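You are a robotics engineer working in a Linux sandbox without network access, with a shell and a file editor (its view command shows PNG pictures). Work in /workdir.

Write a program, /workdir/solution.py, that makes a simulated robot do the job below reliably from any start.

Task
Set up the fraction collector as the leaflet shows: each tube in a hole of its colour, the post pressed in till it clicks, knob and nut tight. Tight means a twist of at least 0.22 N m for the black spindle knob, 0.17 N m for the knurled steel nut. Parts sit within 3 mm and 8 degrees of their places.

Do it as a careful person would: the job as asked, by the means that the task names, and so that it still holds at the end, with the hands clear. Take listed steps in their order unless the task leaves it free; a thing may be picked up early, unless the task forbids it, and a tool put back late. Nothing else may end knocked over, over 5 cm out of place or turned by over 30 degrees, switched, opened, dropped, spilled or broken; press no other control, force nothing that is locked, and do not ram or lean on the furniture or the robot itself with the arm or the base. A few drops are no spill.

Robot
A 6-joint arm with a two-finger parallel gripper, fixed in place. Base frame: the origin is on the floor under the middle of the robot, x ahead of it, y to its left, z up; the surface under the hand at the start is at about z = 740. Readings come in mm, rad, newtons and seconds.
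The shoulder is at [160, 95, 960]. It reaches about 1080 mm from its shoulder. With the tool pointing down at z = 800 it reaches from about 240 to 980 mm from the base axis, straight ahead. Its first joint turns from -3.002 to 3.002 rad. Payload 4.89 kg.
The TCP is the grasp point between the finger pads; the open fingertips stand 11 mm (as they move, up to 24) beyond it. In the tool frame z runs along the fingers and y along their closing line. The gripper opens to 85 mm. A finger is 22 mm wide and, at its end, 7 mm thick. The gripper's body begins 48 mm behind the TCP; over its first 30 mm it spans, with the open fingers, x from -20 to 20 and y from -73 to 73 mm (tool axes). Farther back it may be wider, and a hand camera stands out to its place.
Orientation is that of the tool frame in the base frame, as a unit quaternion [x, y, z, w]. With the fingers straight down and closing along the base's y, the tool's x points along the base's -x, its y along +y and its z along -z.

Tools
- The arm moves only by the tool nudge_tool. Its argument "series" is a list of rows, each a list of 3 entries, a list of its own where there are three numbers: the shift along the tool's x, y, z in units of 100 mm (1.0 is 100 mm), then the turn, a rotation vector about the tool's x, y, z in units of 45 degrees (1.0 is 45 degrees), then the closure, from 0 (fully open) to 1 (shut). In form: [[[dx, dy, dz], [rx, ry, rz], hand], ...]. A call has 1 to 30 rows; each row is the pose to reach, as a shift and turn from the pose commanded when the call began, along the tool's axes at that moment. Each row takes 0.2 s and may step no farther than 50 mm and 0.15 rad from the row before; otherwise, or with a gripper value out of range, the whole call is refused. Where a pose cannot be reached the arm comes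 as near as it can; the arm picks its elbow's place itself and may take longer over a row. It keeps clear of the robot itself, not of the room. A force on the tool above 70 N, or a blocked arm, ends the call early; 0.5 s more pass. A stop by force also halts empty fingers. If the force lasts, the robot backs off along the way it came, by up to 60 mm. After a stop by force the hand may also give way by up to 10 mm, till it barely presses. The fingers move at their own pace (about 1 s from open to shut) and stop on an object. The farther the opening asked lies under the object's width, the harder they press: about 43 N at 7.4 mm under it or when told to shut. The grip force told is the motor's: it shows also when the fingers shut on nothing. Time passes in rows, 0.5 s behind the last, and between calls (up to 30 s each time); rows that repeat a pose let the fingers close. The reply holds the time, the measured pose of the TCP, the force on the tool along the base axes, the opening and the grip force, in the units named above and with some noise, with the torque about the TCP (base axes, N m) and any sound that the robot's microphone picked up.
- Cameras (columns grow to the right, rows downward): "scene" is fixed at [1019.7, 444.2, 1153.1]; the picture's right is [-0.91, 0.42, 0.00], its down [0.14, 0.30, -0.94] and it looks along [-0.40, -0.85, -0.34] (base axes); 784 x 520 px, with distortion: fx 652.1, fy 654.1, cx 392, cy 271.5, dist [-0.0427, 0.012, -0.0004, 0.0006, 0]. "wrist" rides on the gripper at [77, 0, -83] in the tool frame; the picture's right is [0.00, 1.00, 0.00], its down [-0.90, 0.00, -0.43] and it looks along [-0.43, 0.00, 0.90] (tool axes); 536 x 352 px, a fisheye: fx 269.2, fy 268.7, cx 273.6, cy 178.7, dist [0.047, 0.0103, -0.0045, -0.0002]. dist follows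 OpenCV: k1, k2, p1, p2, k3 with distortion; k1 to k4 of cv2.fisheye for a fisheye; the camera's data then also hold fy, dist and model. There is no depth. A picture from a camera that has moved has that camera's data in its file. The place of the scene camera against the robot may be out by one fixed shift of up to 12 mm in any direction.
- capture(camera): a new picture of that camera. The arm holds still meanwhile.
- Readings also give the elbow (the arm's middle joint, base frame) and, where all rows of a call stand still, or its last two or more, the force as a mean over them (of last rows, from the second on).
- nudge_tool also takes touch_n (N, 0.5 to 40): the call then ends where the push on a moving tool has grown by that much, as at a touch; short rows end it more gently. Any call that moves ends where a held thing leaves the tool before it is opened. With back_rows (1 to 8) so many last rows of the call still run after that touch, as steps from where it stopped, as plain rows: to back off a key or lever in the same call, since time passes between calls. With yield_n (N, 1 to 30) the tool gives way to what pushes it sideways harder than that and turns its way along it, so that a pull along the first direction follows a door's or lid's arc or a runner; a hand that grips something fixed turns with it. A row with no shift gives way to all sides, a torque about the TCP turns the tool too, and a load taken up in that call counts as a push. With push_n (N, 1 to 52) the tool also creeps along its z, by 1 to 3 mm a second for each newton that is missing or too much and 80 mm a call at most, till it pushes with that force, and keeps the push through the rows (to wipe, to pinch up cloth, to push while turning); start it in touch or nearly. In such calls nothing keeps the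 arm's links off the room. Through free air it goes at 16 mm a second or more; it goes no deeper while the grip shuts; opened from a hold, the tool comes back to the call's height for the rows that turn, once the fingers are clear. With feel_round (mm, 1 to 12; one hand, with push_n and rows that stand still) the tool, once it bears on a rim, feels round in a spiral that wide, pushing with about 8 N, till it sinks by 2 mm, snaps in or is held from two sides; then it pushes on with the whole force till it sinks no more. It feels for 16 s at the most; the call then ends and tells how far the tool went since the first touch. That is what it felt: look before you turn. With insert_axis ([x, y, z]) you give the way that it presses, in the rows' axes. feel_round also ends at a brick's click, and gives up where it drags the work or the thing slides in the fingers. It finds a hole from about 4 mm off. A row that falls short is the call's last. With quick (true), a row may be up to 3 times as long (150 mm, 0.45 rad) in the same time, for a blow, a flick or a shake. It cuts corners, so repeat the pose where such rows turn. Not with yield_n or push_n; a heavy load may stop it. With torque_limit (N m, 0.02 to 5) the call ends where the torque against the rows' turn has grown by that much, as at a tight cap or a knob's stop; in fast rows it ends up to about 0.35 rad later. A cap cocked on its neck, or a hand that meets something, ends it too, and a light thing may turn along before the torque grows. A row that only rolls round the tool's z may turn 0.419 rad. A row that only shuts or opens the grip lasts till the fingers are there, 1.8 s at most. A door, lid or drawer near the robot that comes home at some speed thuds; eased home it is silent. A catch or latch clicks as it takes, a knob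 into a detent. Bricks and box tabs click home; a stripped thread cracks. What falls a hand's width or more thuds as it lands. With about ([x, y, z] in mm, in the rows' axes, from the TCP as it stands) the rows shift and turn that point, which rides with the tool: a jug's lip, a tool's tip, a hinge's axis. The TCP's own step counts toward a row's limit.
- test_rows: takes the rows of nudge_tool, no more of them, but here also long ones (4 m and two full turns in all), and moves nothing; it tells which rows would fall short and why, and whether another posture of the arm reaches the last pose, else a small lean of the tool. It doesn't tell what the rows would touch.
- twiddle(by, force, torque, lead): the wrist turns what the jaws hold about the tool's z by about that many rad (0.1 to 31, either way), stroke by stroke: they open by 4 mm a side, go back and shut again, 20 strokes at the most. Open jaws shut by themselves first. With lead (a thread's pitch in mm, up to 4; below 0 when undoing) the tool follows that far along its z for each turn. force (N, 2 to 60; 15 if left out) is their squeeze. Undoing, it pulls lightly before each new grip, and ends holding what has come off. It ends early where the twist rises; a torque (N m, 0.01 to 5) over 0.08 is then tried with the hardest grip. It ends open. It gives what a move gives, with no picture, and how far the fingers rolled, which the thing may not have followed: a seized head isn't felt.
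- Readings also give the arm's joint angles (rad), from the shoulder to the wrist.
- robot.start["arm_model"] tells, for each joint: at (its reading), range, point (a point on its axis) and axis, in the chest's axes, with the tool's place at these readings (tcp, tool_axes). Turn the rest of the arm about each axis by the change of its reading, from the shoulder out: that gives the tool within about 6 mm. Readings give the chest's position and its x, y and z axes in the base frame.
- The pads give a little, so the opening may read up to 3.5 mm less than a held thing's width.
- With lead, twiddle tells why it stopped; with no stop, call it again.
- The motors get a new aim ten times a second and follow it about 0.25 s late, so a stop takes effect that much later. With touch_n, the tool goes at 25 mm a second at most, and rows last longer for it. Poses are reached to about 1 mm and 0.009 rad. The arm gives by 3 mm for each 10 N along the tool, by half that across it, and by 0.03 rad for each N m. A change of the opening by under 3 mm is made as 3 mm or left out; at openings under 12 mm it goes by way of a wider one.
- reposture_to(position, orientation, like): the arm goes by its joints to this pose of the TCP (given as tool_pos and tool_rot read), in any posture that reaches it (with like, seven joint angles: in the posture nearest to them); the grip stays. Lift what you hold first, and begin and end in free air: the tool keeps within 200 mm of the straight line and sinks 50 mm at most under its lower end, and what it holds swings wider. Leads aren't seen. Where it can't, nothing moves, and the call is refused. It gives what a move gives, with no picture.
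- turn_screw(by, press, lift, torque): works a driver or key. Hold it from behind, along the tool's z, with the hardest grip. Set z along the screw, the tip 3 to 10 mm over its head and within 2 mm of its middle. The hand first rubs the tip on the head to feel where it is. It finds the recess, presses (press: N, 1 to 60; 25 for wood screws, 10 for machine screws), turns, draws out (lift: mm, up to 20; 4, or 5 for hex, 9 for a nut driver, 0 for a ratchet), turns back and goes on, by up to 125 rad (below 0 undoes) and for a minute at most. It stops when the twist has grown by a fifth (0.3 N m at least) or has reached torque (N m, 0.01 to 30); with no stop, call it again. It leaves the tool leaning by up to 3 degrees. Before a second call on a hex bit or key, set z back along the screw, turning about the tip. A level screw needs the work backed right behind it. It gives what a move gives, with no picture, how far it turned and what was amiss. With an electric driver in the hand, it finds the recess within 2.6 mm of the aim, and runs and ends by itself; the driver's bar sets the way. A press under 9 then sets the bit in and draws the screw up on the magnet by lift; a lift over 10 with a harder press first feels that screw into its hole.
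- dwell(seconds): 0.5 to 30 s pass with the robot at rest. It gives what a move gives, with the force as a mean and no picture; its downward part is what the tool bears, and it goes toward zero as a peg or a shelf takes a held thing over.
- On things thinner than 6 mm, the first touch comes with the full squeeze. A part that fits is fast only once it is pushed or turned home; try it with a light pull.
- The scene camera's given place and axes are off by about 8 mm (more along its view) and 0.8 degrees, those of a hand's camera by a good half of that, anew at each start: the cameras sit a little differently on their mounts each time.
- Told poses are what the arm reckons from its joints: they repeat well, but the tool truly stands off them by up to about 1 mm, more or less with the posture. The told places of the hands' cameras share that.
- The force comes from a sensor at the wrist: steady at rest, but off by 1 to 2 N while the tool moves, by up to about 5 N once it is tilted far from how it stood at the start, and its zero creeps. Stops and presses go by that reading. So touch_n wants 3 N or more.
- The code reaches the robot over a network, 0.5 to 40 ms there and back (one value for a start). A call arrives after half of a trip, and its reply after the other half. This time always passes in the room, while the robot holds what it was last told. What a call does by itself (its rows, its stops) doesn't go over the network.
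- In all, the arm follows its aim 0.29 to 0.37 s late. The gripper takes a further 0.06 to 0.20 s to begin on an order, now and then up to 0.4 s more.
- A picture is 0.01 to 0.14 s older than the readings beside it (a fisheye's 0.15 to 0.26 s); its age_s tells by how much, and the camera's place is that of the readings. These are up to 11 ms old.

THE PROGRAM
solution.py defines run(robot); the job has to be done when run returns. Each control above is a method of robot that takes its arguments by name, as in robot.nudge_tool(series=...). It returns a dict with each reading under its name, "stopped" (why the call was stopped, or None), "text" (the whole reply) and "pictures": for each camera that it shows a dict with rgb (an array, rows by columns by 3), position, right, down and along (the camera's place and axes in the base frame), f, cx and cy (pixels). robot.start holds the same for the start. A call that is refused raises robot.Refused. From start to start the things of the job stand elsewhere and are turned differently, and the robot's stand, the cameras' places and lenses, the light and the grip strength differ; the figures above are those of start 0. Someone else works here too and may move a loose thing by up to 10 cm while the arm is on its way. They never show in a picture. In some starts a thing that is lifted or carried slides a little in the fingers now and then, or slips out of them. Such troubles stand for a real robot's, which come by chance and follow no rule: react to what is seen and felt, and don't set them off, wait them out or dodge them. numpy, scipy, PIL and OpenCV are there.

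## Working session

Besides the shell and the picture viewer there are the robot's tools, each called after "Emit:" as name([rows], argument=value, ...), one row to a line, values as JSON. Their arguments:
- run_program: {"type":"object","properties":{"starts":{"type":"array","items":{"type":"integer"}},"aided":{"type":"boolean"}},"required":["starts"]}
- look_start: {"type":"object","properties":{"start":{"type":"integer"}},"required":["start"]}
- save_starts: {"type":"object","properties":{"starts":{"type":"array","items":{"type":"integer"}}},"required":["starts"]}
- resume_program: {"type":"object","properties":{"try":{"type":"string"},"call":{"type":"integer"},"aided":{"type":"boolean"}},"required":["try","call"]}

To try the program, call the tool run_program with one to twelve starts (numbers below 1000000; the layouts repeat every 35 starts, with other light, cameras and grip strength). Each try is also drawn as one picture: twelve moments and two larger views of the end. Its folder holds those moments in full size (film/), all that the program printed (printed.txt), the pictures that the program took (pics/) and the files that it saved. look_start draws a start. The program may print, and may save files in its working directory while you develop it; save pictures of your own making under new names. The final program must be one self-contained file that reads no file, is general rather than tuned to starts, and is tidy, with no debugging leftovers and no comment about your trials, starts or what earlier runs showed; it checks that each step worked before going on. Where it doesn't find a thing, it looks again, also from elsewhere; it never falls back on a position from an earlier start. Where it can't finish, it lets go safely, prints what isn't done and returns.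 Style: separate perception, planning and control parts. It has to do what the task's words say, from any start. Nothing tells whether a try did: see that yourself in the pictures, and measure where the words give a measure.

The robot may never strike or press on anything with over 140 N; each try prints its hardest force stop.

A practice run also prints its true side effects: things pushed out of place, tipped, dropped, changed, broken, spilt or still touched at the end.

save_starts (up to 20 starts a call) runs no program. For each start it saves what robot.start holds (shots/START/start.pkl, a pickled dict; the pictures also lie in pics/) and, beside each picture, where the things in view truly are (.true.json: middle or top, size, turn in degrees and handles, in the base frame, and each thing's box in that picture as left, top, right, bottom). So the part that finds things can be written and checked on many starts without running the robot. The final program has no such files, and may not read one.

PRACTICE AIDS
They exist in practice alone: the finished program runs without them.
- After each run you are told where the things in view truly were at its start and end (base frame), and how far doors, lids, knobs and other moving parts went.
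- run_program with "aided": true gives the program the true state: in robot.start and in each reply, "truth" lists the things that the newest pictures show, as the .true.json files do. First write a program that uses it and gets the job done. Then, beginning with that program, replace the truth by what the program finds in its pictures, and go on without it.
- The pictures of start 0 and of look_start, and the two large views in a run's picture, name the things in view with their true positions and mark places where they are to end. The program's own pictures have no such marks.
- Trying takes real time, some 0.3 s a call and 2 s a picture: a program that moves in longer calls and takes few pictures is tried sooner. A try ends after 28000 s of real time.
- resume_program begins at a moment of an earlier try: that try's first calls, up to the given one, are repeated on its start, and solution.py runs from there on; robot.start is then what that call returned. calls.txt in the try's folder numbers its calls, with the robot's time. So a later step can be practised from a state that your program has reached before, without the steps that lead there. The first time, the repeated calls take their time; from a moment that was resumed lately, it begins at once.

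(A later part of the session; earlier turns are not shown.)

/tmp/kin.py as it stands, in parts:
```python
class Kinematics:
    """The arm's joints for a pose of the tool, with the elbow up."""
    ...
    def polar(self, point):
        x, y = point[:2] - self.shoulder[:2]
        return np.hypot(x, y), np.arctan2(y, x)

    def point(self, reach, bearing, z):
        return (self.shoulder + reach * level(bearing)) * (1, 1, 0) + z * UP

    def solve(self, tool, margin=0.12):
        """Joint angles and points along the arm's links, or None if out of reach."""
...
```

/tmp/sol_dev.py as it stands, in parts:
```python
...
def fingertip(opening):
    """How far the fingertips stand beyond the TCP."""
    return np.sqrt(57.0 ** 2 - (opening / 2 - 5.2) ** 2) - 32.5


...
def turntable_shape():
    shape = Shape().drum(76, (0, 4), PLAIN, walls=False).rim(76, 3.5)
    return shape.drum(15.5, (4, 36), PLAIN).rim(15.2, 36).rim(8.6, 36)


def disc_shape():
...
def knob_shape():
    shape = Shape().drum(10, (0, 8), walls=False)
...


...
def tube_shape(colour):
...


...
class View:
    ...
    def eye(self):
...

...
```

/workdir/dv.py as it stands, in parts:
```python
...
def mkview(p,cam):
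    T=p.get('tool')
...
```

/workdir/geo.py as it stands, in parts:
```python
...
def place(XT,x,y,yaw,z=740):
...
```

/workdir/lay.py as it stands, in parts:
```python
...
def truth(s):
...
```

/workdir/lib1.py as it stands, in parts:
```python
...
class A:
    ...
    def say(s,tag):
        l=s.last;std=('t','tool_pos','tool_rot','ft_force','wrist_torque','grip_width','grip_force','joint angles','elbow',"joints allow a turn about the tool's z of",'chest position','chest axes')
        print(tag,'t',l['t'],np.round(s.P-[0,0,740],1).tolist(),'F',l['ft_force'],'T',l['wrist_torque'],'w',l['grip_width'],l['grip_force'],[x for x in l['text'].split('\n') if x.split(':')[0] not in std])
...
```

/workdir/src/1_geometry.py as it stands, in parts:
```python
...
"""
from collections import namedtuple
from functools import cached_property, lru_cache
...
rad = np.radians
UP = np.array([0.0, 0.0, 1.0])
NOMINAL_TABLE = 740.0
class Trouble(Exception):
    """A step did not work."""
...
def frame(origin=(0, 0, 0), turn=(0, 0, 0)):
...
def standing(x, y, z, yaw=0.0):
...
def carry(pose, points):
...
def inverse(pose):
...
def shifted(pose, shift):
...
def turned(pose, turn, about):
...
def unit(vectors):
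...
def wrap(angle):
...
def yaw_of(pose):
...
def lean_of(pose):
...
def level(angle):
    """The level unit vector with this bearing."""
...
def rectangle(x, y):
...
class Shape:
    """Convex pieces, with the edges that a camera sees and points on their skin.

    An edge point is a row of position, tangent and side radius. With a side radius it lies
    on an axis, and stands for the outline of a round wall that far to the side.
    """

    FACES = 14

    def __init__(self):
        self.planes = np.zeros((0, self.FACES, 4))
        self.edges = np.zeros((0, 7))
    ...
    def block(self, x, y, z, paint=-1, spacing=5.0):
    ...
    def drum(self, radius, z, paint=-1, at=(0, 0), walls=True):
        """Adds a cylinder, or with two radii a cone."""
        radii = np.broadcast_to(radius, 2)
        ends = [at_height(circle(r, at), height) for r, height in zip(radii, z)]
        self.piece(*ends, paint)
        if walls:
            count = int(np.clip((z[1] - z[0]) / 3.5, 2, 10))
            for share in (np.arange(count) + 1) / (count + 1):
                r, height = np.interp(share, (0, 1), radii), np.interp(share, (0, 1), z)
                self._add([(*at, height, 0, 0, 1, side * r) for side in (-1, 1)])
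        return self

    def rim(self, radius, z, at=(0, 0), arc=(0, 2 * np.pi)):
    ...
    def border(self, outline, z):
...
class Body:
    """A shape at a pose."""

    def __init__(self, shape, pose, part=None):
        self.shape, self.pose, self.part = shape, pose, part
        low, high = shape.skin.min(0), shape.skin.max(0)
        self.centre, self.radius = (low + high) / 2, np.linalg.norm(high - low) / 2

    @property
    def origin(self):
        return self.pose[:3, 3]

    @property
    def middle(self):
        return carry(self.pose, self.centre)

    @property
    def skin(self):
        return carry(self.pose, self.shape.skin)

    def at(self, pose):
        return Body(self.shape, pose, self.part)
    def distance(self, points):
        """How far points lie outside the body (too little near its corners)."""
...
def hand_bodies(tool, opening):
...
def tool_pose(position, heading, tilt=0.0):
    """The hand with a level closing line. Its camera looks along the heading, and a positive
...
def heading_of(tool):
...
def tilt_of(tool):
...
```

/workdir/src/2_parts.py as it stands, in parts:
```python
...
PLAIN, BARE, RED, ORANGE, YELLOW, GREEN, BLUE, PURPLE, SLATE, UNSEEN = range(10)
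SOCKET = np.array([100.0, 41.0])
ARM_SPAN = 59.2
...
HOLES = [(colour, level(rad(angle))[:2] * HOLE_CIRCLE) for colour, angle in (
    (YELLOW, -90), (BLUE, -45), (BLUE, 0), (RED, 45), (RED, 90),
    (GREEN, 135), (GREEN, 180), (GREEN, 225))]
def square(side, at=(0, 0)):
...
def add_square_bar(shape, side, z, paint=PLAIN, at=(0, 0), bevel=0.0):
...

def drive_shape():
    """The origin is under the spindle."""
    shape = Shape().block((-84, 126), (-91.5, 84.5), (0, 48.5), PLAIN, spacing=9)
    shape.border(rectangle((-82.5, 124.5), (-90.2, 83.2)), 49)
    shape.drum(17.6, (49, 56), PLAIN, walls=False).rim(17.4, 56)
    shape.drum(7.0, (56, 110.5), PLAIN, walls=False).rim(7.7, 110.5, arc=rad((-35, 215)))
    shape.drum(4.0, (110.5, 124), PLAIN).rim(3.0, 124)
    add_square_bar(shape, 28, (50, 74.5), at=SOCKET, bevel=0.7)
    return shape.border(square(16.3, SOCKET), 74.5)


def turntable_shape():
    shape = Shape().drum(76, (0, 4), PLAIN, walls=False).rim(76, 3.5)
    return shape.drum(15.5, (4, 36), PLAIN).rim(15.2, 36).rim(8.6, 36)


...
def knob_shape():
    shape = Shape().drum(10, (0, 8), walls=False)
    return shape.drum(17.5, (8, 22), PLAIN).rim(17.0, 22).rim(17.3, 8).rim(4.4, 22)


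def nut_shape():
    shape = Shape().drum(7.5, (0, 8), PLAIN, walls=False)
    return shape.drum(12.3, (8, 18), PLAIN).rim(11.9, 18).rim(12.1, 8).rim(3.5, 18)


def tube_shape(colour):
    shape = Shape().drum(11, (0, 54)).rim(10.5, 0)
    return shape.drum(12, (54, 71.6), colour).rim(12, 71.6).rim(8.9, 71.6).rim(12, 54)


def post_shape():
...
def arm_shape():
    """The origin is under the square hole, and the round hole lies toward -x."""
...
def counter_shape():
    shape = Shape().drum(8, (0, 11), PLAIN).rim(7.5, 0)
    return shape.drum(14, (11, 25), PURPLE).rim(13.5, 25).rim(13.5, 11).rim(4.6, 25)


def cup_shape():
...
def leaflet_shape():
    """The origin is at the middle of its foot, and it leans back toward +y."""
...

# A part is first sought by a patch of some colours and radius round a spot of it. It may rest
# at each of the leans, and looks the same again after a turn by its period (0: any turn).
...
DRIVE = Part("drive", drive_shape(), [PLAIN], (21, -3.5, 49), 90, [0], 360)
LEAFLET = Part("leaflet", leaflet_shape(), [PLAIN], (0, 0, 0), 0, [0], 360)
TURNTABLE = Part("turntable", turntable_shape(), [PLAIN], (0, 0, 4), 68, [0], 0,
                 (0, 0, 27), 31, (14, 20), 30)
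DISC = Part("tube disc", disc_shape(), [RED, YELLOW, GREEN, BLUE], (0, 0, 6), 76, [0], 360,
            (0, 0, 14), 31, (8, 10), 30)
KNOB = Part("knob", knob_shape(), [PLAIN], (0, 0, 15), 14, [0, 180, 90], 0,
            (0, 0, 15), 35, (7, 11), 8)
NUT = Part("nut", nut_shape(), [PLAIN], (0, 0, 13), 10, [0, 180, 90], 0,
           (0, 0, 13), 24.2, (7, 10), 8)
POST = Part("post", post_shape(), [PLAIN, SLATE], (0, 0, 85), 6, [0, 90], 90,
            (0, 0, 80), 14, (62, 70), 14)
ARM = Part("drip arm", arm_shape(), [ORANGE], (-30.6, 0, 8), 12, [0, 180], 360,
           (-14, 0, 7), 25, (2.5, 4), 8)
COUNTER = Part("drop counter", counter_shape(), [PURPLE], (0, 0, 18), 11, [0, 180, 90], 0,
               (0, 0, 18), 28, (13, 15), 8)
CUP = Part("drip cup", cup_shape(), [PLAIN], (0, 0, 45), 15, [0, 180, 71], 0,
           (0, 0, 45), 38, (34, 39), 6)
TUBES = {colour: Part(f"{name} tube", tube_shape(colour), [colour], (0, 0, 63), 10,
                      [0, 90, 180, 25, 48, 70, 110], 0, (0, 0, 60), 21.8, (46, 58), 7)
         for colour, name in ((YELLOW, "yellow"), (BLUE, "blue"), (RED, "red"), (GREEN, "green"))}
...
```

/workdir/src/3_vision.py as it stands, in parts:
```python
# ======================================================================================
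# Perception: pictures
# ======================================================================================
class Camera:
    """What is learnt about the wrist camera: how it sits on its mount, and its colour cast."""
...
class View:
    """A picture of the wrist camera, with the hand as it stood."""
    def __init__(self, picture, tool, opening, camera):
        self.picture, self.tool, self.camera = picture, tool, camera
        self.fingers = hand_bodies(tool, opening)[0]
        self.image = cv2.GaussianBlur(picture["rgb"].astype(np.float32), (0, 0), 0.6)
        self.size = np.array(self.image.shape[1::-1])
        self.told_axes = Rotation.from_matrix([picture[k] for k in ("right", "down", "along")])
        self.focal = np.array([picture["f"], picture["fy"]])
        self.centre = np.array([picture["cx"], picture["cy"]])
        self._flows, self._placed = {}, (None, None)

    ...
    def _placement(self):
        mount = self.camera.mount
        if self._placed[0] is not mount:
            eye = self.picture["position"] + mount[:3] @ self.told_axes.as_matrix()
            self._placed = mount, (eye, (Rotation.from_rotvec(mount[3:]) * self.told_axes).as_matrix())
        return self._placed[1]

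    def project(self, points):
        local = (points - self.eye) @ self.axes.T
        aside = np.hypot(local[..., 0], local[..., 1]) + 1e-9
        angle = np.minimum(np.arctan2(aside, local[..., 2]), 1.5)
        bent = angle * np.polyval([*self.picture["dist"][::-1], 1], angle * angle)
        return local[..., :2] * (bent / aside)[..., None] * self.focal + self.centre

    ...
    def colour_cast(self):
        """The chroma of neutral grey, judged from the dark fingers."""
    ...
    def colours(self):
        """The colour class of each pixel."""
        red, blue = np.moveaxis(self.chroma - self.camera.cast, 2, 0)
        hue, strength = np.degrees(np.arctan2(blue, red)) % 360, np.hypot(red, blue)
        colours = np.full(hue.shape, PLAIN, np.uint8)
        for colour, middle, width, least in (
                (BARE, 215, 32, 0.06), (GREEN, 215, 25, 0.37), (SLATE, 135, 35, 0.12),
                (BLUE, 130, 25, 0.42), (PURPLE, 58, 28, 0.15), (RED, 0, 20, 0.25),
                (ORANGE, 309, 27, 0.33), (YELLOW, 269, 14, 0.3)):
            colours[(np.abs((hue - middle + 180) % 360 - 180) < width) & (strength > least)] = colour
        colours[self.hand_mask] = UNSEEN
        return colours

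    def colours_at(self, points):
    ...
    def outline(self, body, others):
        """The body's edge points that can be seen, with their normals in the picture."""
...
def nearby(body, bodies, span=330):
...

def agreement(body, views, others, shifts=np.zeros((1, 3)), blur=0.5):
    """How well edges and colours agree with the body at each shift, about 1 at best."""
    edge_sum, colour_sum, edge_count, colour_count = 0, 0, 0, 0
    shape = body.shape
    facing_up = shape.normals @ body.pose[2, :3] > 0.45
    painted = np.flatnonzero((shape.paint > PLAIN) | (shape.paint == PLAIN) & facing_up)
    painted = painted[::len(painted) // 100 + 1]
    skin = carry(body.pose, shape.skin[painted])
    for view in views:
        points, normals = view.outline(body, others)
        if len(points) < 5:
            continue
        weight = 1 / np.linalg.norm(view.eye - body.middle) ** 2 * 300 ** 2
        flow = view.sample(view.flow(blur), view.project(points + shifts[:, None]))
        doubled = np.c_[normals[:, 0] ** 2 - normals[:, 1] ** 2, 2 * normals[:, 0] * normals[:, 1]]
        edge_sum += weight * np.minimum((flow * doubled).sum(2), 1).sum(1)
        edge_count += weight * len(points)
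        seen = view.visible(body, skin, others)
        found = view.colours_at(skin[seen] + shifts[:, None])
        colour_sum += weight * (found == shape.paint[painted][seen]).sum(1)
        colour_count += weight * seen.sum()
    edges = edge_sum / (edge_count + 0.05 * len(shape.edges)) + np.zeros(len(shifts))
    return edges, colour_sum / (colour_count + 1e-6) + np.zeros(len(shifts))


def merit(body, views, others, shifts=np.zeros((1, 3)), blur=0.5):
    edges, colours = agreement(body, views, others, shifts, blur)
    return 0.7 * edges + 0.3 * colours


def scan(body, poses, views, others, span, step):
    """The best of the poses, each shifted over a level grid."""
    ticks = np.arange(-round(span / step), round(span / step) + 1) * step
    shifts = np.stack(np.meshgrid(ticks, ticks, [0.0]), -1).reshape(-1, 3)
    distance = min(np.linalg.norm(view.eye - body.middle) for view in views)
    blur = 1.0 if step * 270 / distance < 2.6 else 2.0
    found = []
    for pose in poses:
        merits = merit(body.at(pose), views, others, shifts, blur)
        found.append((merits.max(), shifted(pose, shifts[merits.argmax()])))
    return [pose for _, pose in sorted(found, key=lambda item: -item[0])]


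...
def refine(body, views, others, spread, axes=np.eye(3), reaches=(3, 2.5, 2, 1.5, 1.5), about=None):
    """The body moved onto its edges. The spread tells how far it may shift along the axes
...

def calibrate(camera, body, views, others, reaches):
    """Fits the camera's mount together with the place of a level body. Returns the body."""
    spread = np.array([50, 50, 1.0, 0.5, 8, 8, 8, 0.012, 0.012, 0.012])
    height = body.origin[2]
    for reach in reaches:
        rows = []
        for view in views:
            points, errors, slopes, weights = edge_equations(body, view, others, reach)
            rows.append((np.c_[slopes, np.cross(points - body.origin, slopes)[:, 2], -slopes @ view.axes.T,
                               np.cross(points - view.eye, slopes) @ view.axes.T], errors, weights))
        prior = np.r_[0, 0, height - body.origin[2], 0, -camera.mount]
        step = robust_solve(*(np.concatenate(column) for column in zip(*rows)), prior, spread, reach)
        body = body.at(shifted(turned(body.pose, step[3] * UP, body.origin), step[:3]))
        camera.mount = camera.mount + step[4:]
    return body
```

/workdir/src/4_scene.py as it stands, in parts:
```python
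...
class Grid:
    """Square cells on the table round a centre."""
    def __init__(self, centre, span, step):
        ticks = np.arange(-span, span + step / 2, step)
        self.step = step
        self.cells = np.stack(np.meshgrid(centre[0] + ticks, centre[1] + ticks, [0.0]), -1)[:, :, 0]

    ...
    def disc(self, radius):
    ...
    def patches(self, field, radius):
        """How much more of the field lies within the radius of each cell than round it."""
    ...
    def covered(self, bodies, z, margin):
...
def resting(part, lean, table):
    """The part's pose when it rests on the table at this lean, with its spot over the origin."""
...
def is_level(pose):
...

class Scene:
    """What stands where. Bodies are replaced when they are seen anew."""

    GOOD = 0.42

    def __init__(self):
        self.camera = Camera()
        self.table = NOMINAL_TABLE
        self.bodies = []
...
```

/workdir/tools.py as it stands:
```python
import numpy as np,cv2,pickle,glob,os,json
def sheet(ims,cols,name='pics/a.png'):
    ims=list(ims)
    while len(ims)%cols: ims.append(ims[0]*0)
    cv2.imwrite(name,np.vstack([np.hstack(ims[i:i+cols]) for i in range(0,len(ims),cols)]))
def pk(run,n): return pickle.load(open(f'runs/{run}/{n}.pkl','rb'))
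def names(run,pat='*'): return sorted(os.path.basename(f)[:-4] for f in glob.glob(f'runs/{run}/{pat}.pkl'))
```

View /workdir/pics/a.png

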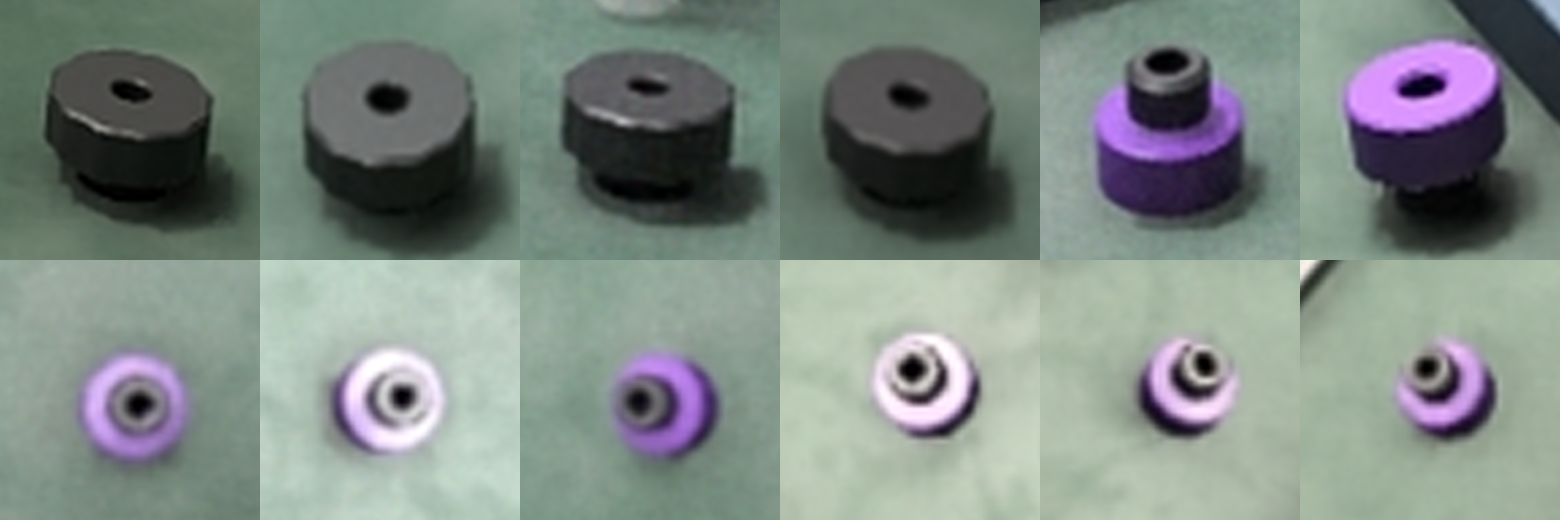

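```bash
cd /workdir; python3 - <<'EOF'
p='src/2_parts.py';s=open(p).read()
s=s.replace("shape = Shape().drum(10, (0, 8), walls=False)","shape = Shape().drum(13, (0, 8), PLAIN, walls=False).rim(12.6, 0).rim(4.4, 0)")
s=s.replace("shape = Shape().drum(7.5, (0, 8), PLAIN, walls=False)","shape = Shape().drum(7.5, (0, 8), PLAIN, walls=False).rim(7.2, 0).rim(3.5, 0)")
s=s.replace("Shape().drum(8, (0, 11), PLAIN).rim(7.5, 0)","Shape().drum(8, (0, 11), PLAIN).rim(7.3, 0).rim(4.6, 0)")
s=s.replace("shape = Shape().drum(11, (0, 54)).rim(10.5, 0)","shape = Shape().drum(11, (0, 54))")
s=s.replace('[PLAIN, SLATE], (0, 0, 85), 6,','[PLAIN], (0, 0, 98), 6,')
s=s.replace('[ORANGE], (-30.6, 0, 8), 12,','[ORANGE], (-30.6, 0, 8), 40,')
open(p,'w').write(s)
p='src/1_geometry.py';s=open(p).read()
s=s.replace("count = int(np.clip((z[1] - z[0]) / 3.5, 2, 10))","count = int(np.clip((z[1] - z[0]) / 3.0, 2, 8))")
open(p,'w').write(s)
p='src/4_scene.py';s=open(p).read()
s=s[:s.index('class Scene:')]+'''class TableMap:
    """Where the table is bare, and what stands on it besides the known bodies."""

    CLUTTER, FURNITURE, WALL = 28.0, 270.0, 700.0

    def __init__(self, centre, views, table):
        self.grid, self.table = Grid(centre, 760, 4), table
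        share, seen = self.grid.share(views, [BARE], table)
        self.seen, self.bare = seen > 0, (share > 0.3) | (share * seen > 1.5)
        self.explained = np.zeros_like(self.bare)
        labels, _ = ndimage.label(ndimage.binary_opening(self.bare, iterations=3))
        top = labels == np.bincount(labels[labels > 0]).argmax()
        self.top = self.grid.cells[top]
        self.border = ConvexHull(self.top[:, :2]).equations

    def holds(self, points, margin=0.0):
        return np.all(points[..., :2] @ self.border[:, :2].T + self.border[:, 2] < -margin, axis=-1)

    def note(self, view):
        self.bare |= ndimage.binary_opening(view.colours_at(self.grid.cells + self.table * UP) == BARE)

    def explain(self, body):
        self.explained |= self.grid.covered([body], self.table + 10, 14)

    def obstacles(self, leaflet):
        """Points on the racks and other low clutter, on big things, and on the wall that the
        table ends at."""
        cells = self.grid.cells
        unknown = ndimage.binary_opening(self.seen & ~self.bare & ~self.explained)
        points = [cells[unknown & self.holds(cells)] + (self.table + z) * UP for z in (10, self.CLUTTER)]
        along, back, _ = np.moveaxis(carry(inverse(leaflet.pose), cells), 2, 0)
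        top = carry(inverse(leaflet.pose), self.top)
        big = cv2.morphologyEx(unknown.astype(np.uint8), cv2.MORPH_OPEN, self.grid.disc(70)) > 0
        big &= back > top[:, 1].min() + 40
        big &= ~ndimage.binary_erosion(big)
        points += [cells[big][::3] + (self.table + z) * UP for z in np.arange(60, self.FURNITURE + 1, 30)]
        y, z = np.meshgrid(np.arange(-900, 400, 25), np.arange(0, self.WALL, 25))
        wall = np.c_[np.full(y.size, top[:, 0].max()), y.ravel(), z.ravel()]
        return np.vstack(points + [carry(leaflet.pose, wall)])

    def free_places(self, bodies, room):
        """Places on the table with so much room round them."""
        free = self.bare & self.holds(self.grid.cells)
        for z in (10, 60):
            free &= ~self.grid.covered(bodies, self.table + z, 2)
        return self.grid.cells[ndimage.distance_transform_edt(free) * self.grid.step > room]


class Scene:
    """What stands where. A body is replaced whenever it is seen anew."""

    def __init__(self):
        self.camera = Camera()
        self.table = NOMINAL_TABLE
        self.map = None
        self.bodies = []

    def the(self, part):
        return next((body for body in self.bodies if body.part is part), None)

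    def settle(self, body, views, others, sag=2.0):
        """Fits a body that rests on something."""
        lean = 1e-4 if is_level(body.pose) else 0.15
        turn = 1e-4 if is_level(body.pose) and not body.part.period else 0.15
        return refine(body, views, others, (6, 6, sag, lean, lean, turn))

    def seeds(self, part, views, grid, z, others, count):
        """Places where patches of the part's colours are seen at this height."""
        share, seen = grid.share(views, part.colours, z)
        share[grid.covered(others, z, 4) | (seen == 0)] = 0
        strength = grid.patches(share, part.patch) * np.minimum(seen / min(3, len(views)), 1)
        strength[grid.covered(others, z, 5)] = 0
        if self.map:
            strength[~self.map.holds(grid.cells, 15)] = 0
        peaks = strength == cv2.dilate(strength, grid.disc(min(part.patch, 40) + 6))
        peaks &= strength > max(0.03, 0.25 * strength.max())
        return grid.cells[peaks][np.argsort(-strength[peaks])[:count]]

    def match(self, part, rest, place, views, others):
        """The best fit, with its merit, of the part in this rest near a place."""
        period = part.period if is_level(rest) else 360
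        yaws = rad(np.arange(0, max(period, 1), 10 if part is DRIVE else 15))
        poses = [standing(*place[:2], 0, yaw) @ rest for yaw in yaws]
        body = Body(part.shape, poses[0], part)
        others = nearby(body, others)
        views = showing(body, views, others)[:6]
        if not views:
            return 0.0, body
        span, step = (28, 4) if part.patch > 60 else (10, 2)
        fits = [self.settle(body.at(pose), views, others)
                for pose in scan(body, poses, views[:4], others, span, step)[:3]]
        return best_of((merit(fit, views, others)[0], fit) for fit in fits)

    def candidates(self, part, views, centre, span, others, leans, count=6):
        grid = Grid(centre, span, 4 if part.patch < 60 else 8)
        for lean in leans:
            rest = resting(part, rad(lean), self.table)
            for seed in self.seeds(part, views, grid, carry(rest, part.spot)[2], others, count):
                yield self.match(part, rest, seed, views, others)

    def find_leaflet(self, views, bearing):
        """The leaflet stands somewhere beyond the drive and faces the robot's side."""
        drive = self.the(DRIVE)
        guesses = [standing(*(drive.middle + 170 * level(yaw))[:2], self.table, yaw - np.pi / 2)
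                   for yaw in bearing + rad(np.arange(-48, 49, 6))]
        body = Body(LEAFLET.shape, guesses[0], LEAFLET)
        fits = [refine(body.at(pose), views, [drive], (20, 20, 1e-2, 1e-4, 1e-4, 0.1), reaches=(8, 6, 4, 3, 2))
                for pose in scan(body, guesses, views, [drive], 130, 8)[:4]]
        return best_of((merit(fit, views, [drive])[0], fit) for fit in fits)


'''
open(p,'w').write(s)
p='src/3_vision.py';s=open(p).read()
s=s.replace('''def agreement(''','''def showing(body, views, others):
    """The views that show the body, nearest first."""
    shown = [view for view in views if len(view.outline(body, others)[0]) > 0.12 * len(body.shape.edges)]
    return sorted(shown, key=lambda view: np.linalg.norm(view.eye - body.middle))


def best_of(candidates):
    return max(candidates, key=lambda item: item[0], default=(0.0, None))


def agreement(''')
open(p,'w').write(s)
EOF
cat > t4.py <<'EOF'
from dv import *
KEY={'drive':'drive','turntable':'turntable','tube disc':'disc','knob':'knob','nut':'nut','post':'post','drip arm':'arm','drop counter':'counter','drip cup':'cup'}
def err(b,s):
    k=KEY.get(b.part.name,b.part.name.split()[0]+' coll');c=[np.array(t['centre']) for t in truth(s) if k in t['name']]
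    return min(np.linalg.norm(x[:2]-b.middle[:2]) for x in c) if c else -1
ims=[]
for s in map(int,sys.argv[1:]):
    sc=Scene();cam=sc.camera;r=f'013_start{s}';A=[mkview(pk(r,n),cam) for n in names(r,'a*')];B=[mkview(pk(r,n),cam) for n in names(r,'b[1-7]')]
    cam.cast=np.median([v.colour_cast() for v in A],0)
    dr=[t for t in truth(s) if 'drive' in t['name']][0];c=np.array(dr['centre'])+[40,40,0];t=time.time();V=A+B;out=[]
    def find(part,V,leans,n=1,span=600):
        F=sorted(sc.candidates(part,V,c,span,sc.bodies,leans),key=lambda x:-x[0]);o=[]
        for m,b in F[:n+1]:
            ot=nearby(b,sc.bodies);e,k=agreement(b,showing(b,V,ot)[:6],ot);o.append('%d/%d e%.0f%s'%(e[0]*100,k[0]*100,err(b,s),'' if lean_of(b.pose)<.1 else '@%d'%np.degrees(lean_of(b.pose))))
        out.append(part.name.split()[0 if 'tube' in part.name[3:] else -1]+': '+', '.join(o[:n])+' | '+''.join(o[n:]));return [b for m,b in F[:n]]
    sc.bodies+=find(DRIVE,A,[0],span=400);d=find(DISC,V,[0])[0]
    sc.bodies.append(calibrate(cam,d,V,sc.bodies,(4,3,2,1.5)))
    sc.bodies[0]=sc.settle(sc.bodies[0],V,[]);sc.map=TableMap(sc.bodies[0].middle,V,740)
    m,L=sc.find_leaflet(B,np.arctan2(c[1],c[0]-60));sc.bodies.append(L)
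    for part,n in [(TURNTABLE,1),(ARM,1),(COUNTER,1),(TUBES[YELLOW],1),(TUBES[BLUE],2),(TUBES[RED],2),(TUBES[GREEN],3),(POST,1),(CUP,1),(KNOB,1),(NUT,1)]:
        sc.bodies+=find(part,V,[l for l in part.leans if l in(0,180)][:1 if 'tube' in part.name else 2],n)
    print(s,'leaflet %.2f'%m,'; '.join(out),round(time.time()-t))
    for b in sc.bodies: sc.map.explain(b)
    O=sc.map.obstacles(L);im=np.full((400,400,3),255,np.uint8)
    def dot(P,col):
        q=carry(inverse(L.pose),P);u=np.clip((q[:,0]/3.5+200).astype(int),0,399);v=np.clip((130-q[:,1]/3.5).astype(int),0,399);im[v,u]=col
    dot(sc.map.grid.cells[sc.map.bare],(200,240,200));dot(O,(255,120,0));dot(O[O[:,2]>780],(0,0,255))
    for b in sc.bodies: dot(b.skin,(0,0,0))
    ims.append(im[:320])
sheet(ims,4,'pics/m%s.png'%sys.argv[1])
EOF
export OMP_NUM_THREADS=1 OPENBLAS_NUM_THREADS=1; (python3 t4.py 0 7 9 16 > /tmp/o1 2>&1 & python3 t4.py 18 20 26 31 > /tmp/o2 2>&1; wait); cat /tmp/o1 /tmp/o2; python3 -c "
import cv2,numpy as np;cv2.imwrite('pics/a.png',np.vstack([cv2.imread('pics/m0.png'),cv2.imread('pics/m18.png')]))"
```

```text
0 leaflet 0.83 drive: 36/97 e4 | 14/97 e195; disc: 50/63 e2 | 4/28 e1192; turntable: 63/98 e0 | 11/88 e390; arm: 70/68 e1@179 | 70/39 e1; counter: 70/91 e1 | 46/59 e1@179; yellow: 62/45 e1 | 25/61 e823; blue: 63/29 e1, 57/13 e0 | 15/54 e415; red: 60/40 e1, 59/37 e1 | 22/64 e368; green: 54/80 e1, 54/54 e0, 54/52 e0 | 13/23 e164; post: 12/99 e503 | 13/96 e257; cup: 61/82 e1 | 24/98 e341@179; knob: 59/92 e1 | 41/90 e1@179; nut: 49/76 e-1 | 18/92 e-1 20
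7 leaflet 0.81 drive: 48/98 e4 | 12/99 e254; disc: 51/61 e2 | 8/38 e908; turntable: 53/99 e1 | 13/95 e387; arm: 71/62 e1 | 71/55 e1@179; counter: 55/70 e1 | 33/17 e2@179; yellow: 14/78 e17 | 12/13 e776; blue: 52/24 e1, 47/15 e1 | 7/7 e322; red: 48/67 e1, 56/26 e1 | ; green: 50/61 e1, 49/59 e1, 41/74 e2 | 6/11 e252; post: 9/99 e321 | 6/94 e236; cup: 58/85 e1 | 38/75 e143@179; knob: 63/93 e0 | 46/91 e0@179; nut: 58/91 e-1 | 42/89 e-1@179 19
9 leaflet 0.83 drive: 42/99 e2 | 16/99 e178; disc: 53/76 e2 | 13/19 e108; turntable: 68/98 e2 | 12/93 e405; arm: 71/60 e1@179 | 71/60 e1@179; counter: 63/91 e2 | 23/22 e8@179; yellow: 53/86 e-1 | 14/56 e-1; blue: 62/30 e2, 56/24 e2 | 8/4 e62; red: 59/79 e2, 55/54 e1 | ; green: 54/72 e2, 58/49 e2, 55/44 e2 | 11/35 e219; post: 38/57 e1 | 10/96 e264; cup: 60/82 e1 | 38/70 e201@179; knob: 62/92 e2 | 42/87 e2@179; nut: 59/81 e2 | 19/97 e592 23
16 leaflet 0.78 drive: 32/98 e7 | 10/82 e239; disc: 32/48 e6 | 8/26 e513; turntable: 64/98 e3 | 8/96 e417; arm: 64/78 e2@179 | 65/62 e2; counter: 64/80 e2 | 21/30 e9@179; yellow: 54/72 e3 | 25/57 e995; blue: 53/15 e3, 53/15 e3 | 44/26 e2; red: 50/65 e1, 49/34 e3 | ; green: 52/46 e3, 47/51 e2, 46/43 e2 | 27/37 e198; post: 29/75 e3 | 18/99 e558; cup: 56/83 e2 | 19/98 e516@179; knob: 58/91 e3 | 17/97 e344; nut: 49/90 e-1 | 21/99 e-1 19
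18 leaflet 0.60 drive: 48/96 e6 | 15/99 e218; disc: 50/62 e2 | 1/29 e872; turntable: 62/99 e1 | 8/95 e394; arm: 64/43 e1 | 57/32 e1@179; counter: 30/70 e2@179 | 14/36 e8; yellow: 53/67 e2 | 13/26 e852; blue: 53/33 e2, 48/21 e2 | 22/9 e2; red: 55/73 e1, 50/46 e1 | 9/39 e377; green: 43/49 e2, 37/37 e1, 25/31 e1 | 6/29 e239; post: 15/99 e604 | 8/99 e513; cup: 50/81 e2 | 23/99 e554@179; knob: 44/87 e1@179 | 24/99 e412; nut: 35/77 e-1@179 | 21/93 e-1 23
20 leaflet 0.84 drive: 42/96 e16 | 21/94 e220; disc: 35/55 e11 | 6/36 e911; turntable: 58/99 e1 | 14/96 e406; arm: 71/86 e0@179 | 71/43 e0; counter: 67/82 e1 | 40/50 e0@179; yellow: 65/52 e1 | 11/27 e824; blue: 52/57 e1, 63/22 e1 | 2/44 e411; red: 63/57 e1, 59/28 e1 | 11/46 e273; green: 58/79 e0, 55/79 e1, 58/53 e1 | 5/21 e322; post: 41/41 e1 | 52/0 e654; cup: 67/84 e2 | 22/99 e220@179; knob: 68/94 e1 | 47/90 e1@179; nut: 59/81 e-1 | 19/95 e-1@179 20
26 leaflet 0.72 drive: 51/98 e5 | 19/91 e248; disc: 55/71 e4 | 11/22 e1191; turntable: 68/99 e1 | 11/98 e408; arm: 75/64 e1@179 | 75/60 e1; counter: 48/54 e1@179 | 24/31 e5; yellow: 60/69 e1 | 13/41 e881; blue: 60/31 e2, 2/27 e603 | 0/27 e585; red: 61/53 e0, 59/42 e1 | 16/44 e383; green: 55/81 e1, 56/55 e1, 56/41 e1 | 14/18 e393; post: 11/99 e504 | 7/99 e582; cup: 65/85 e1 | 23/99 e448@179; knob: 59/84 e1 | 40/80 e1@179; nut: 61/87 e-1 | 44/88 e-1@179 22
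31 leaflet 0.75 drive: 50/99 e6 | 10/97 e165; disc: 52/66 e4 | 12/26 e1006; turntable: 48/99 e2 | 15/91 e411; arm: 69/79 e2 | 69/62 e2@179; counter: 55/64 e2 | 36/46 e2@179; yellow: 52/44 e2 | 12/4 e767; blue: 45/24 e2, 47/21 e1 | 7/6 e244; red: 45/57 e3, 42/55 e2 | 11/17 e409; green: 41/83 e3, 44/65 e1, 47/42 e2 | 6/9 e229; post: 34/81 e1 | 14/99 e669; cup: 58/87 e1 | 26/99 e181@179; knob: 53/96 e1 | 36/95 e1@179; nut: 53/97 e-1 | 36/99 e-1@179 16
```

View /workdir/pics/a.png

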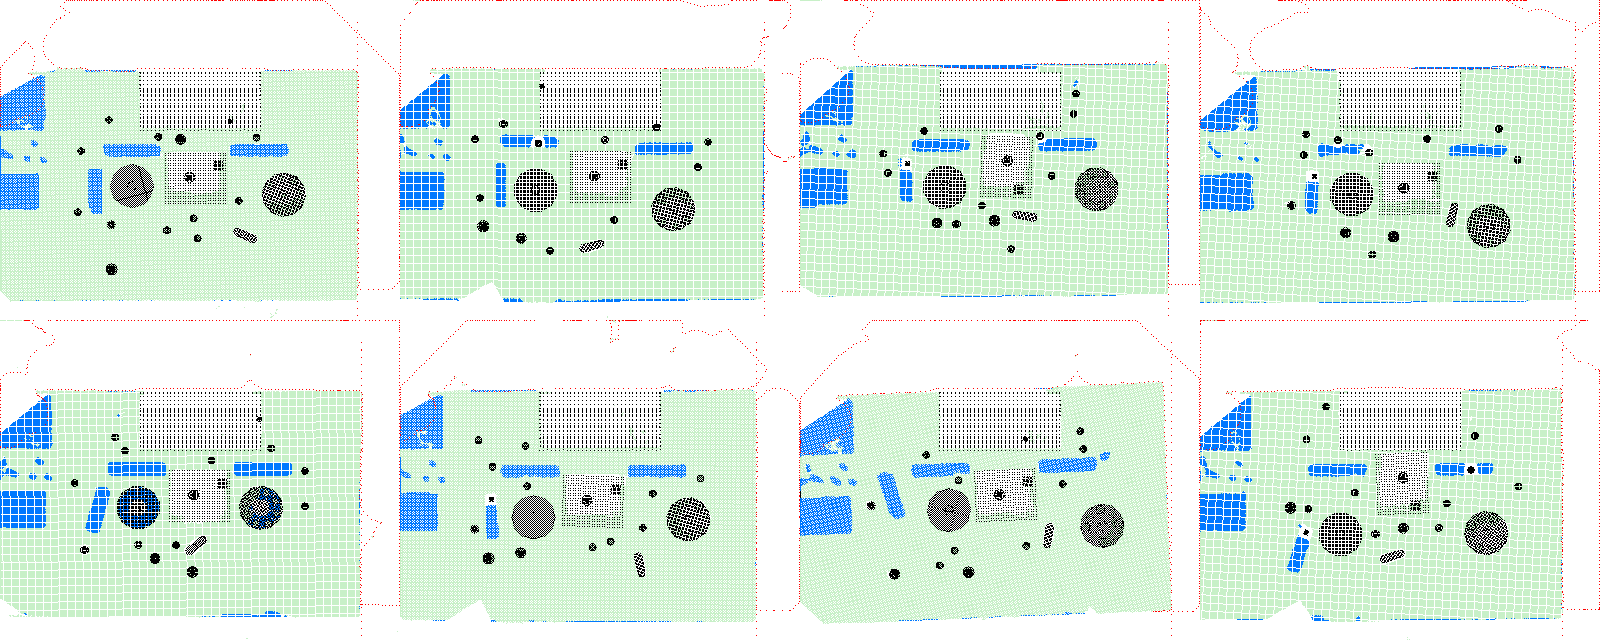

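```bash
cd /workdir; cat > t6.py <<'EOF'
from dv import *
cam=Camera();r='013_start0';V=[mkview(pk(r,n),cam) for n in names(r,'[ab]*')];C=[mkview(pk(r,n),cam) for n in names(r,'c*')]
C7=[mkview(pk('007_start0',n),cam) for n in names('007_start0','cal_*')]
b0=Body(disc_shape(),standing(396,-592,740,rad(-36)))
print(names('009_start0'),names('011_start0'),names('008_start0'))
def inhand():
    o=[]
    for run,n,sh,z in(('009_start0','knob_held',knob_shape(),7+fingertip(35)),('008_start0','disc_held',disc_shape(),8+fingertip(31)),('008_start0','turn_held',turntable_shape(),18+fingertip(31)),('011_start0','tube_held',tube_shape(RED),48+fingertip(22))):
        p=pk(run,n);T=np.eye(4);T[:3,:3]=p['tool_rot'];T[:3,3]=p['tool_pos'];p['tool']=T;v=mkview(p,cam)
        b=Body(sh,standing(*T[:2,3],T[2,3]-z,rad(-36)));b=refine(b,[v],[],(3,3,3,.003,.003,.1),T[:3,:3],(6,4,3,2,1.5));o.append((inverse(T)@b.pose)[:3,3]-[0,0,z])
    return np.array(o).round(2).tolist()
for tag,W in(('far',V),('c',C),('c+far',C+V),('c7',C7),('c7+c',C7+C)):
    cam.mount=np.zeros(6);b=calibrate(cam,b0,V,[],(5,4,3,2));b=calibrate(cam,b0,W,[],(4,3,2,1.5,1.5));print(tag,cam.mount[:3],cam.mount[3:]*1000,b.origin-b0.origin,inhand())
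EOF
python3 t6.py
```

```text
['knob_held', 'knob_on', 'knob_over', 'knob_pre', 'knob_tw0', 'knob_tw1', 'knob_tw2'] ['post_done', 'post_held', 'post_over', 'post_pre', 'tube_done', 'tube_held', 'tube_over', 'tube_pre'] ['disc_done', 'disc_held', 'disc_over', 'disc_pre', 'k', 'turn_done', 'turn_held', 'turn_over', 'turn_pre']
far [ 4.259 -3.663 -5.56 ] [2.834 9.651 3.105] [-0.653 -0.015 -0.056] [[-0.52, 1.7, 0.12], [1.09, 1.22, -0.71], [0.23, 1.5, -1.12], [0.74, 2.33, -2.13]]
c [ 3.286 -3.289 -4.428] [0.674 7.583 0.466] [-0.264 -0.144 -0.458] [[-0.86, 0.94, 0.81], [0.51, 0.46, 0.35], [-0.28, 0.68, -0.14], [0.62, 1.59, -1.68]]
c+far [ 3.658 -3.814 -4.802] [3.164 8.675 3.269] [-0.255 -0.169 -0.429] [[-0.37, 1.15, 0.35], [0.86, 0.75, 0.0], [-0.03, 1.03, -0.36], [1.01, 1.91, -1.98]]
c7 [ 2.541 -3.423 -4.467] [1.712 4.305 7.338] [-0.179 -0.092 -0.348] [[-0.76, 0.88, 0.64], [0.51, 0.34, 0.29], [-0.22, 0.6, -0.23], [0.49, 1.44, -1.55]]
c7+c [ 2.661 -3.373 -4.465] [1.342 4.87  1.829] [-0.206 -0.087 -0.397] [[-0.79, 0.73, 0.74], [0.53, 0.25, 0.3], [-0.3, 0.54, -0.17], [0.41, 1.3, -1.49]]
```

```bash
cd /workdir; python3 - <<'EOF'
p='src/2_parts.py';s=open(p).read()
a=s.index('def drive_shape');b=s.index('def turntable_shape')
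s=s[:a]+'''def add_spindle(shape):
    shape.drum(17.6, (49, 56), PLAIN, walls=False).rim(17.4, 56)
    shape.drum(7.0, (56, 110.5), PLAIN, walls=False).rim(7.7, 110.5, arc=rad((-35, 215)))
    return shape.drum(4.0, (110.5, 124), PLAIN).rim(3.0, 124)


def add_socket(shape):
    add_square_bar(shape, 28, (50, 74.5), at=SOCKET, bevel=0.7)
    return shape.border(square(16.3, SOCKET), 74.5)


def drive_shape():
    """The origin is under the spindle, and the front faces -y."""
    shape = Shape().block((-84, 126), (-91.5, 84.5), (0, 48.5), PLAIN, spacing=9)
    shape.border(rectangle((-82.5, 124.5), (-90.2, 83.2)), 49)
    return add_socket(add_spindle(shape))


'''+s[b:]
s=s[:s.index('# A part is first sought')]+'''# A part is first sought as a patch of some colours and radius round a spot of it. It has usual
# and rare rests, each a lean in degrees and a height over the table. It looks the same again
# after a turn by its period (0: any turn). The fingers take it at the grip point, where it has
# that width, with their tips at one of the depths beyond that point, and squeeze it by so much.
Part = namedtuple("Part", "name shape colours spot patch rests rare_rests period grip width depths squeeze",
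                  defaults=([(0, 0)], [], 360, None, None, None, None))
EITHER_WAY, ON_ITS_SIDE = [(0, 0), (180, 0)], [(90, 0)]

DRIVE = Part("drive", drive_shape(), [PLAIN], (21, -3.5, 49), 90)
SPINDLE = Part("spindle", add_spindle(Shape()), [PLAIN], (0, 0, 105), 8)
POST_SOCKET = Part("socket", add_socket(Shape()), [PLAIN], (*SOCKET, 74), 14)
LEAFLET = Part("leaflet", leaflet_shape(), [PLAIN], (0, 0, 0), 0)
TURNTABLE = Part("turntable", turntable_shape(), [PLAIN], (0, 0, 4), 68, period=0,
                 grip=(0, 0, 27), width=31, depths=(11, 7), squeeze=12)
DISC = Part("tube disc", disc_shape(), [RED, YELLOW, GREEN, BLUE], (0, 0, 6), 76,
            grip=(0, 0, 14), width=31, depths=(6, 3), squeeze=12)
KNOB = Part("knob", knob_shape(), [PLAIN], (0, 0, 15), 14, EITHER_WAY, ON_ITS_SIDE, 0,
            grip=(0, 0, 15), width=35, depths=(8, 4), squeeze=8)
NUT = Part("nut", nut_shape(), [PLAIN], (0, 0, 13), 10, EITHER_WAY, ON_ITS_SIDE, 0,
           grip=(0, 0, 13), width=24.2, depths=(6, 3, 0), squeeze=8)
POST = Part("post", post_shape(), [PLAIN], (0, 0, 96), 7, [(0, 4)], ON_ITS_SIDE, 90,
            grip=(0, 0, 80), width=14, depths=(16, 8, 2, -1), squeeze=14)
ARM = Part("drip arm", arm_shape(), [ORANGE], (-30.6, 0, 8), 40,
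           grip=(-14, 0, 7), width=25, depths=(4, 1), squeeze=8)
COUNTER = Part("drop counter", counter_shape(), [PURPLE], (0, 0, 18), 11, EITHER_WAY, ON_ITS_SIDE, 0,
               grip=(0, 0, 18), width=28, depths=(4.5, 1.5, -1), squeeze=8)
CUP = Part("drip cup", cup_shape(), [PLAIN], (0, 0, 45), 15, [(0, 0)], [(180, 0), (71, 0)], 0,
           grip=(0, 0, 45), width=38, depths=(9, 5), squeeze=7)
TUBES = {colour: Part(f"{name} tube", tube_shape(colour), [colour], (0, 0, 63), 10, [(0, 1)],
                      [(lean, 0) for lean in (90, 48, 25, 70, 110, 180)], 0,
                      grip=(0, 0, 60), width=21.8, depths=(12, 7, 3), squeeze=7)
         for colour, name in ((YELLOW, "yellow"), (BLUE, "blue"), (RED, "red"), (GREEN, "green"))}
LOOSE_PARTS = [TURNTABLE, ARM, COUNTER, *(TUBES[colour] for colour, _ in HOLES), KNOB, CUP, NUT, POST]


'''
open(p,'w').write(s)

p='src/1_geometry.py';s=open(p).read()
s=s.replace("from collections import namedtuple","import copy\nfrom collections import namedtuple")
s=s.replace('''    @property
    def skin(self):''','''    @property
    def spot(self):
        return carry(self.pose, self.part.spot)

    @property
    def skin(self):''')
open(p,'w').write(s)

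p='src/3_vision.py';s=open(p).read()
s=s.replace('''        self.told_axes = Rot''','''        self.told_eye = np.array(picture["position"], float)
        self.told_axes = Rot''').replace('eye = self.picture["position"] + mount','eye = self.told_eye + mount')
s=s.replace('''    def project(self, points):''','''    def imagined_from(self, tool, opening):
        """This view's geometry with the hand elsewhere, to tell what would be seen there."""
        move, view = tool @ inverse(self.tool), copy.copy(self)
        view.tool, view.fingers = tool, hand_bodies(tool, opening)[0]
        view.told_eye = carry(move, self.told_eye)
        view.told_axes = self.told_axes * Rotation.from_matrix(move[:3, :3]).inv()
        view._placed = (None, None)
        return view

    def project(self, points):''')
s=s.replace("(RED, 0, 20, 0.25)","(RED, 0, 20, 0.17)")
s=s.replace('''        found = view.colours_at(skin[seen] + shifts[:, None])
        colour_sum += weight * (found == shape.paint[painted][seen]).sum(1)
''','''        found, paint = view.colours_at(skin[seen] + shifts[:, None]), shape.paint[painted][seen]
        colour_sum += weight * ((found == paint) | (found == SLATE) & (paint == BLUE)).sum(1)
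''')
s=s.replace("    return 0.7 * edges + 0.3 * colours","    return edges * (0.3 + 0.7 * np.minimum(colours / 0.4, 1)) + 0.05 * colours")
s=s.replace('''def scan(body, poses, views, others, span, step):
    """The best of the poses, each shifted over a level grid."""
    ticks = np.arange(-round(span / step), round(span / step) + 1) * step
    shifts = np.stack(np.meshgrid(ticks, ticks, [0.0]), -1).reshape(-1, 3)
''','''def scan(body, poses, views, others, span, step, axes=np.eye(3)[:2]):
    """The poses, each at its best shift along two axes, best first."""
    ticks = np.arange(-round(span / step), round(span / step) + 1) * step
    shifts = np.stack(np.meshgrid(ticks, ticks), -1).reshape(-1, 2) @ axes
''')
s=s.replace('''def calibrate(camera, body, views, others, reaches):
    """Fits the camera's mount together with the place of a level body. Returns the body."""
    spread = np.array([50, 50, 1.0, 0.5, 8, 8, 8, 0.012, 0.012, 0.012])
    height = body.origin[2]
''','''def calibrate(camera, body, height, views, others, reaches):
    """Fits the camera's mount together with the place of a level body that lies at about
    this height. Returns the body."""
    spread = np.array([50, 50, 0.5, 0.5, 8, 8, 8, 0.012, 0.012, 0.012])
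''')
open(p,'w').write(s)

p='src/4_scene.py';s=open(p).read()
s=s.replace('''self.table + 10, 14)''','''self.table + 10, 7)''')
a=s.index('    def obstacles(self, leaflet)');b=s.index('    def free_places')
s=s[:a]+'''    def obstacles(self, leaflet):
        """Points on the racks and other low clutter, on big things, and on the wall at the
        table's right end."""
        cells = self.grid.cells
        unknown = ndimage.binary_opening(self.seen & ~self.bare & ~self.explained)
        points = [cells[unknown & self.holds(cells)] + (self.table + z) * UP for z in (10, self.CLUTTER)]
        yaw = rad(cv2.minAreaRect(self.top[:, :2].astype(np.float32))[2])
        square_on = standing(0, 0, self.table, yaw_of(leaflet.pose) + wrap(4 * (yaw - yaw_of(leaflet.pose))) / 4)
        top = carry(inverse(square_on), self.top)
        big = cv2.morphologyEx(unknown.astype(np.uint8), cv2.MORPH_OPEN, self.grid.disc(55)) > 0
        big &= carry(inverse(square_on), cells)[..., 1] > top[:, 1].min() + 60
        big &= ~ndimage.binary_erosion(big)
        points += [cells[big][::3] + (self.table + z) * UP for z in np.arange(60, self.FURNITURE + 1, 30)]
        y, z = np.meshgrid(np.arange(-300, top[:, 1].max(), 25), np.arange(0, self.WALL, 25))
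        wall = np.c_[np.full(y.size, top[:, 0].max()), y.ravel(), z.ravel()]
        return np.vstack(points + [carry(square_on, wall)])

'''+s[b:]
s=s.replace('''    """What stands where. A body is replaced whenever it is seen anew."""
''','''    """What stands where. A body is replaced whenever it is seen anew."""

    FAIR, GOOD = 0.33, 0.45
''')
s=s.replace('''        self.bodies = []

''','''        self.bodies = []
        self.mounted = []

''')
s=s.replace('''    def settle(self''','''    def replace(self, old, new):
        """Exchanges one body for another. Either may be None."""
        self.bodies = [body for body in self.bodies if body is not old] + ([new] if new else [])
        if old in self.mounted:
            self.mounted = [body for body in self.mounted if body is not old] + ([new] if new else [])
        if new and self.map:
            self.map.explain(new)
        return new

    def move_drive(self, drive):
        """Puts the drive at a new place, with all that is mounted on it."""
        move = drive.pose @ inverse(self.the(DRIVE).pose)
        for body in list(self.mounted):
            self.replace(body, body.at(move @ body.pose))
        self.replace(self.the(DRIVE), drive)

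    def loose(self):
        return [body for body in self.bodies if body.part.grip and body not in self.mounted]

    def settle(self''')
s=s.replace('''    def seeds(self, part, views, grid, z, others, count):''','''    def seeds(self, part, views, grid, z, others, count=8):''')
s=s.replace('''        strength[grid.covered(others, z, 5)] = 0
''','''        strength[grid.covered(others, z, 5) | ~grid.disc(grid.span).astype(bool)] = 0
''')
s=s.replace('''        ticks = np.arange(-span, span + step / 2, step)
        self.step = step
''','''        self.span, self.step = step * round(span / step), step
        ticks = np.arange(-self.span, self.span + step / 2, step)
''')
a=s.index('    def candidates(');b=s.index('    def find_leaflet')
s=s[:a]+'''    def search(self, part, views, centre, span, former=None):
        """The part as it is found within a span of the centre, or None."""
        others = [body for body in self.bodies if body is not former]
        grid = Grid(centre, span, 4 if part.patch < 60 else 8)
        found = []
        for rests in [part.rests] + [[rest] for rest in part.rare_rests]:
            for lean, height in rests:
                rest = resting(part, rad(lean), self.table + height)
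                for seed in self.seeds(part, views, grid, carry(rest, part.spot)[2], others):
                    found.append(self.match(part, rest, seed, views, others))
            if best_of(found)[0] > self.GOOD:
                break
        best, body = best_of(found)
        return body if best > self.FAIR else None

    def confirm(self, body, views, former=None, span=6):
        """The body fitted near its place in close views, and its merit in the last of them."""
        others = [other for other in nearby(body, self.bodies) if other is not former]
        poses = [body.pose]
        if body.part.period or not is_level(body.pose):
            turn = min(rad(7), 3 / body.radius)
            poses += [turned(body.pose, way * turn * UP, body.spot) for way in (-1, 1)]
        fit = self.settle(body.at(scan(body, poses, views, others, span, 1.2)[0]), views, others)
        return min(merit(fit, shown, others)[0] for shown in (views, views[-1:])), fit

    def held(self, load, view):
        """The load fitted between the fingers, and its merit."""
        axes, grip = view.tool[:3, :3], carry(load.pose, load.part.grip)
        spread = (2, 1, 1, 0.003, 0.01, 0.03 if load.part is DISC else 0.003)
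        fit = refine(load, [view], [], spread, axes, (4, 3, 2, 1.5, 1.5), grip)
        steady = merit(fit, [view], [])[0]
        pitches = rad((0, -5, 5, -11, 11, -18, 18))
        poses = [turned(load.pose, pitch * axes[:, 1], grip) for pitch in pitches]
        slid = [refine(load.at(pose), [view], [], (2, 1, 2, 0.003, 0.08, spread[5]), axes, about=grip)
                for pose in scan(load, poses, [view], [], 12, 1.0, axes.T[[0, 2]])[:2]]
        return best_of([(steady, fit)] + [(merit(body, [view], [])[0] - 0.05, body) for body in slid])

'''+s[b:]
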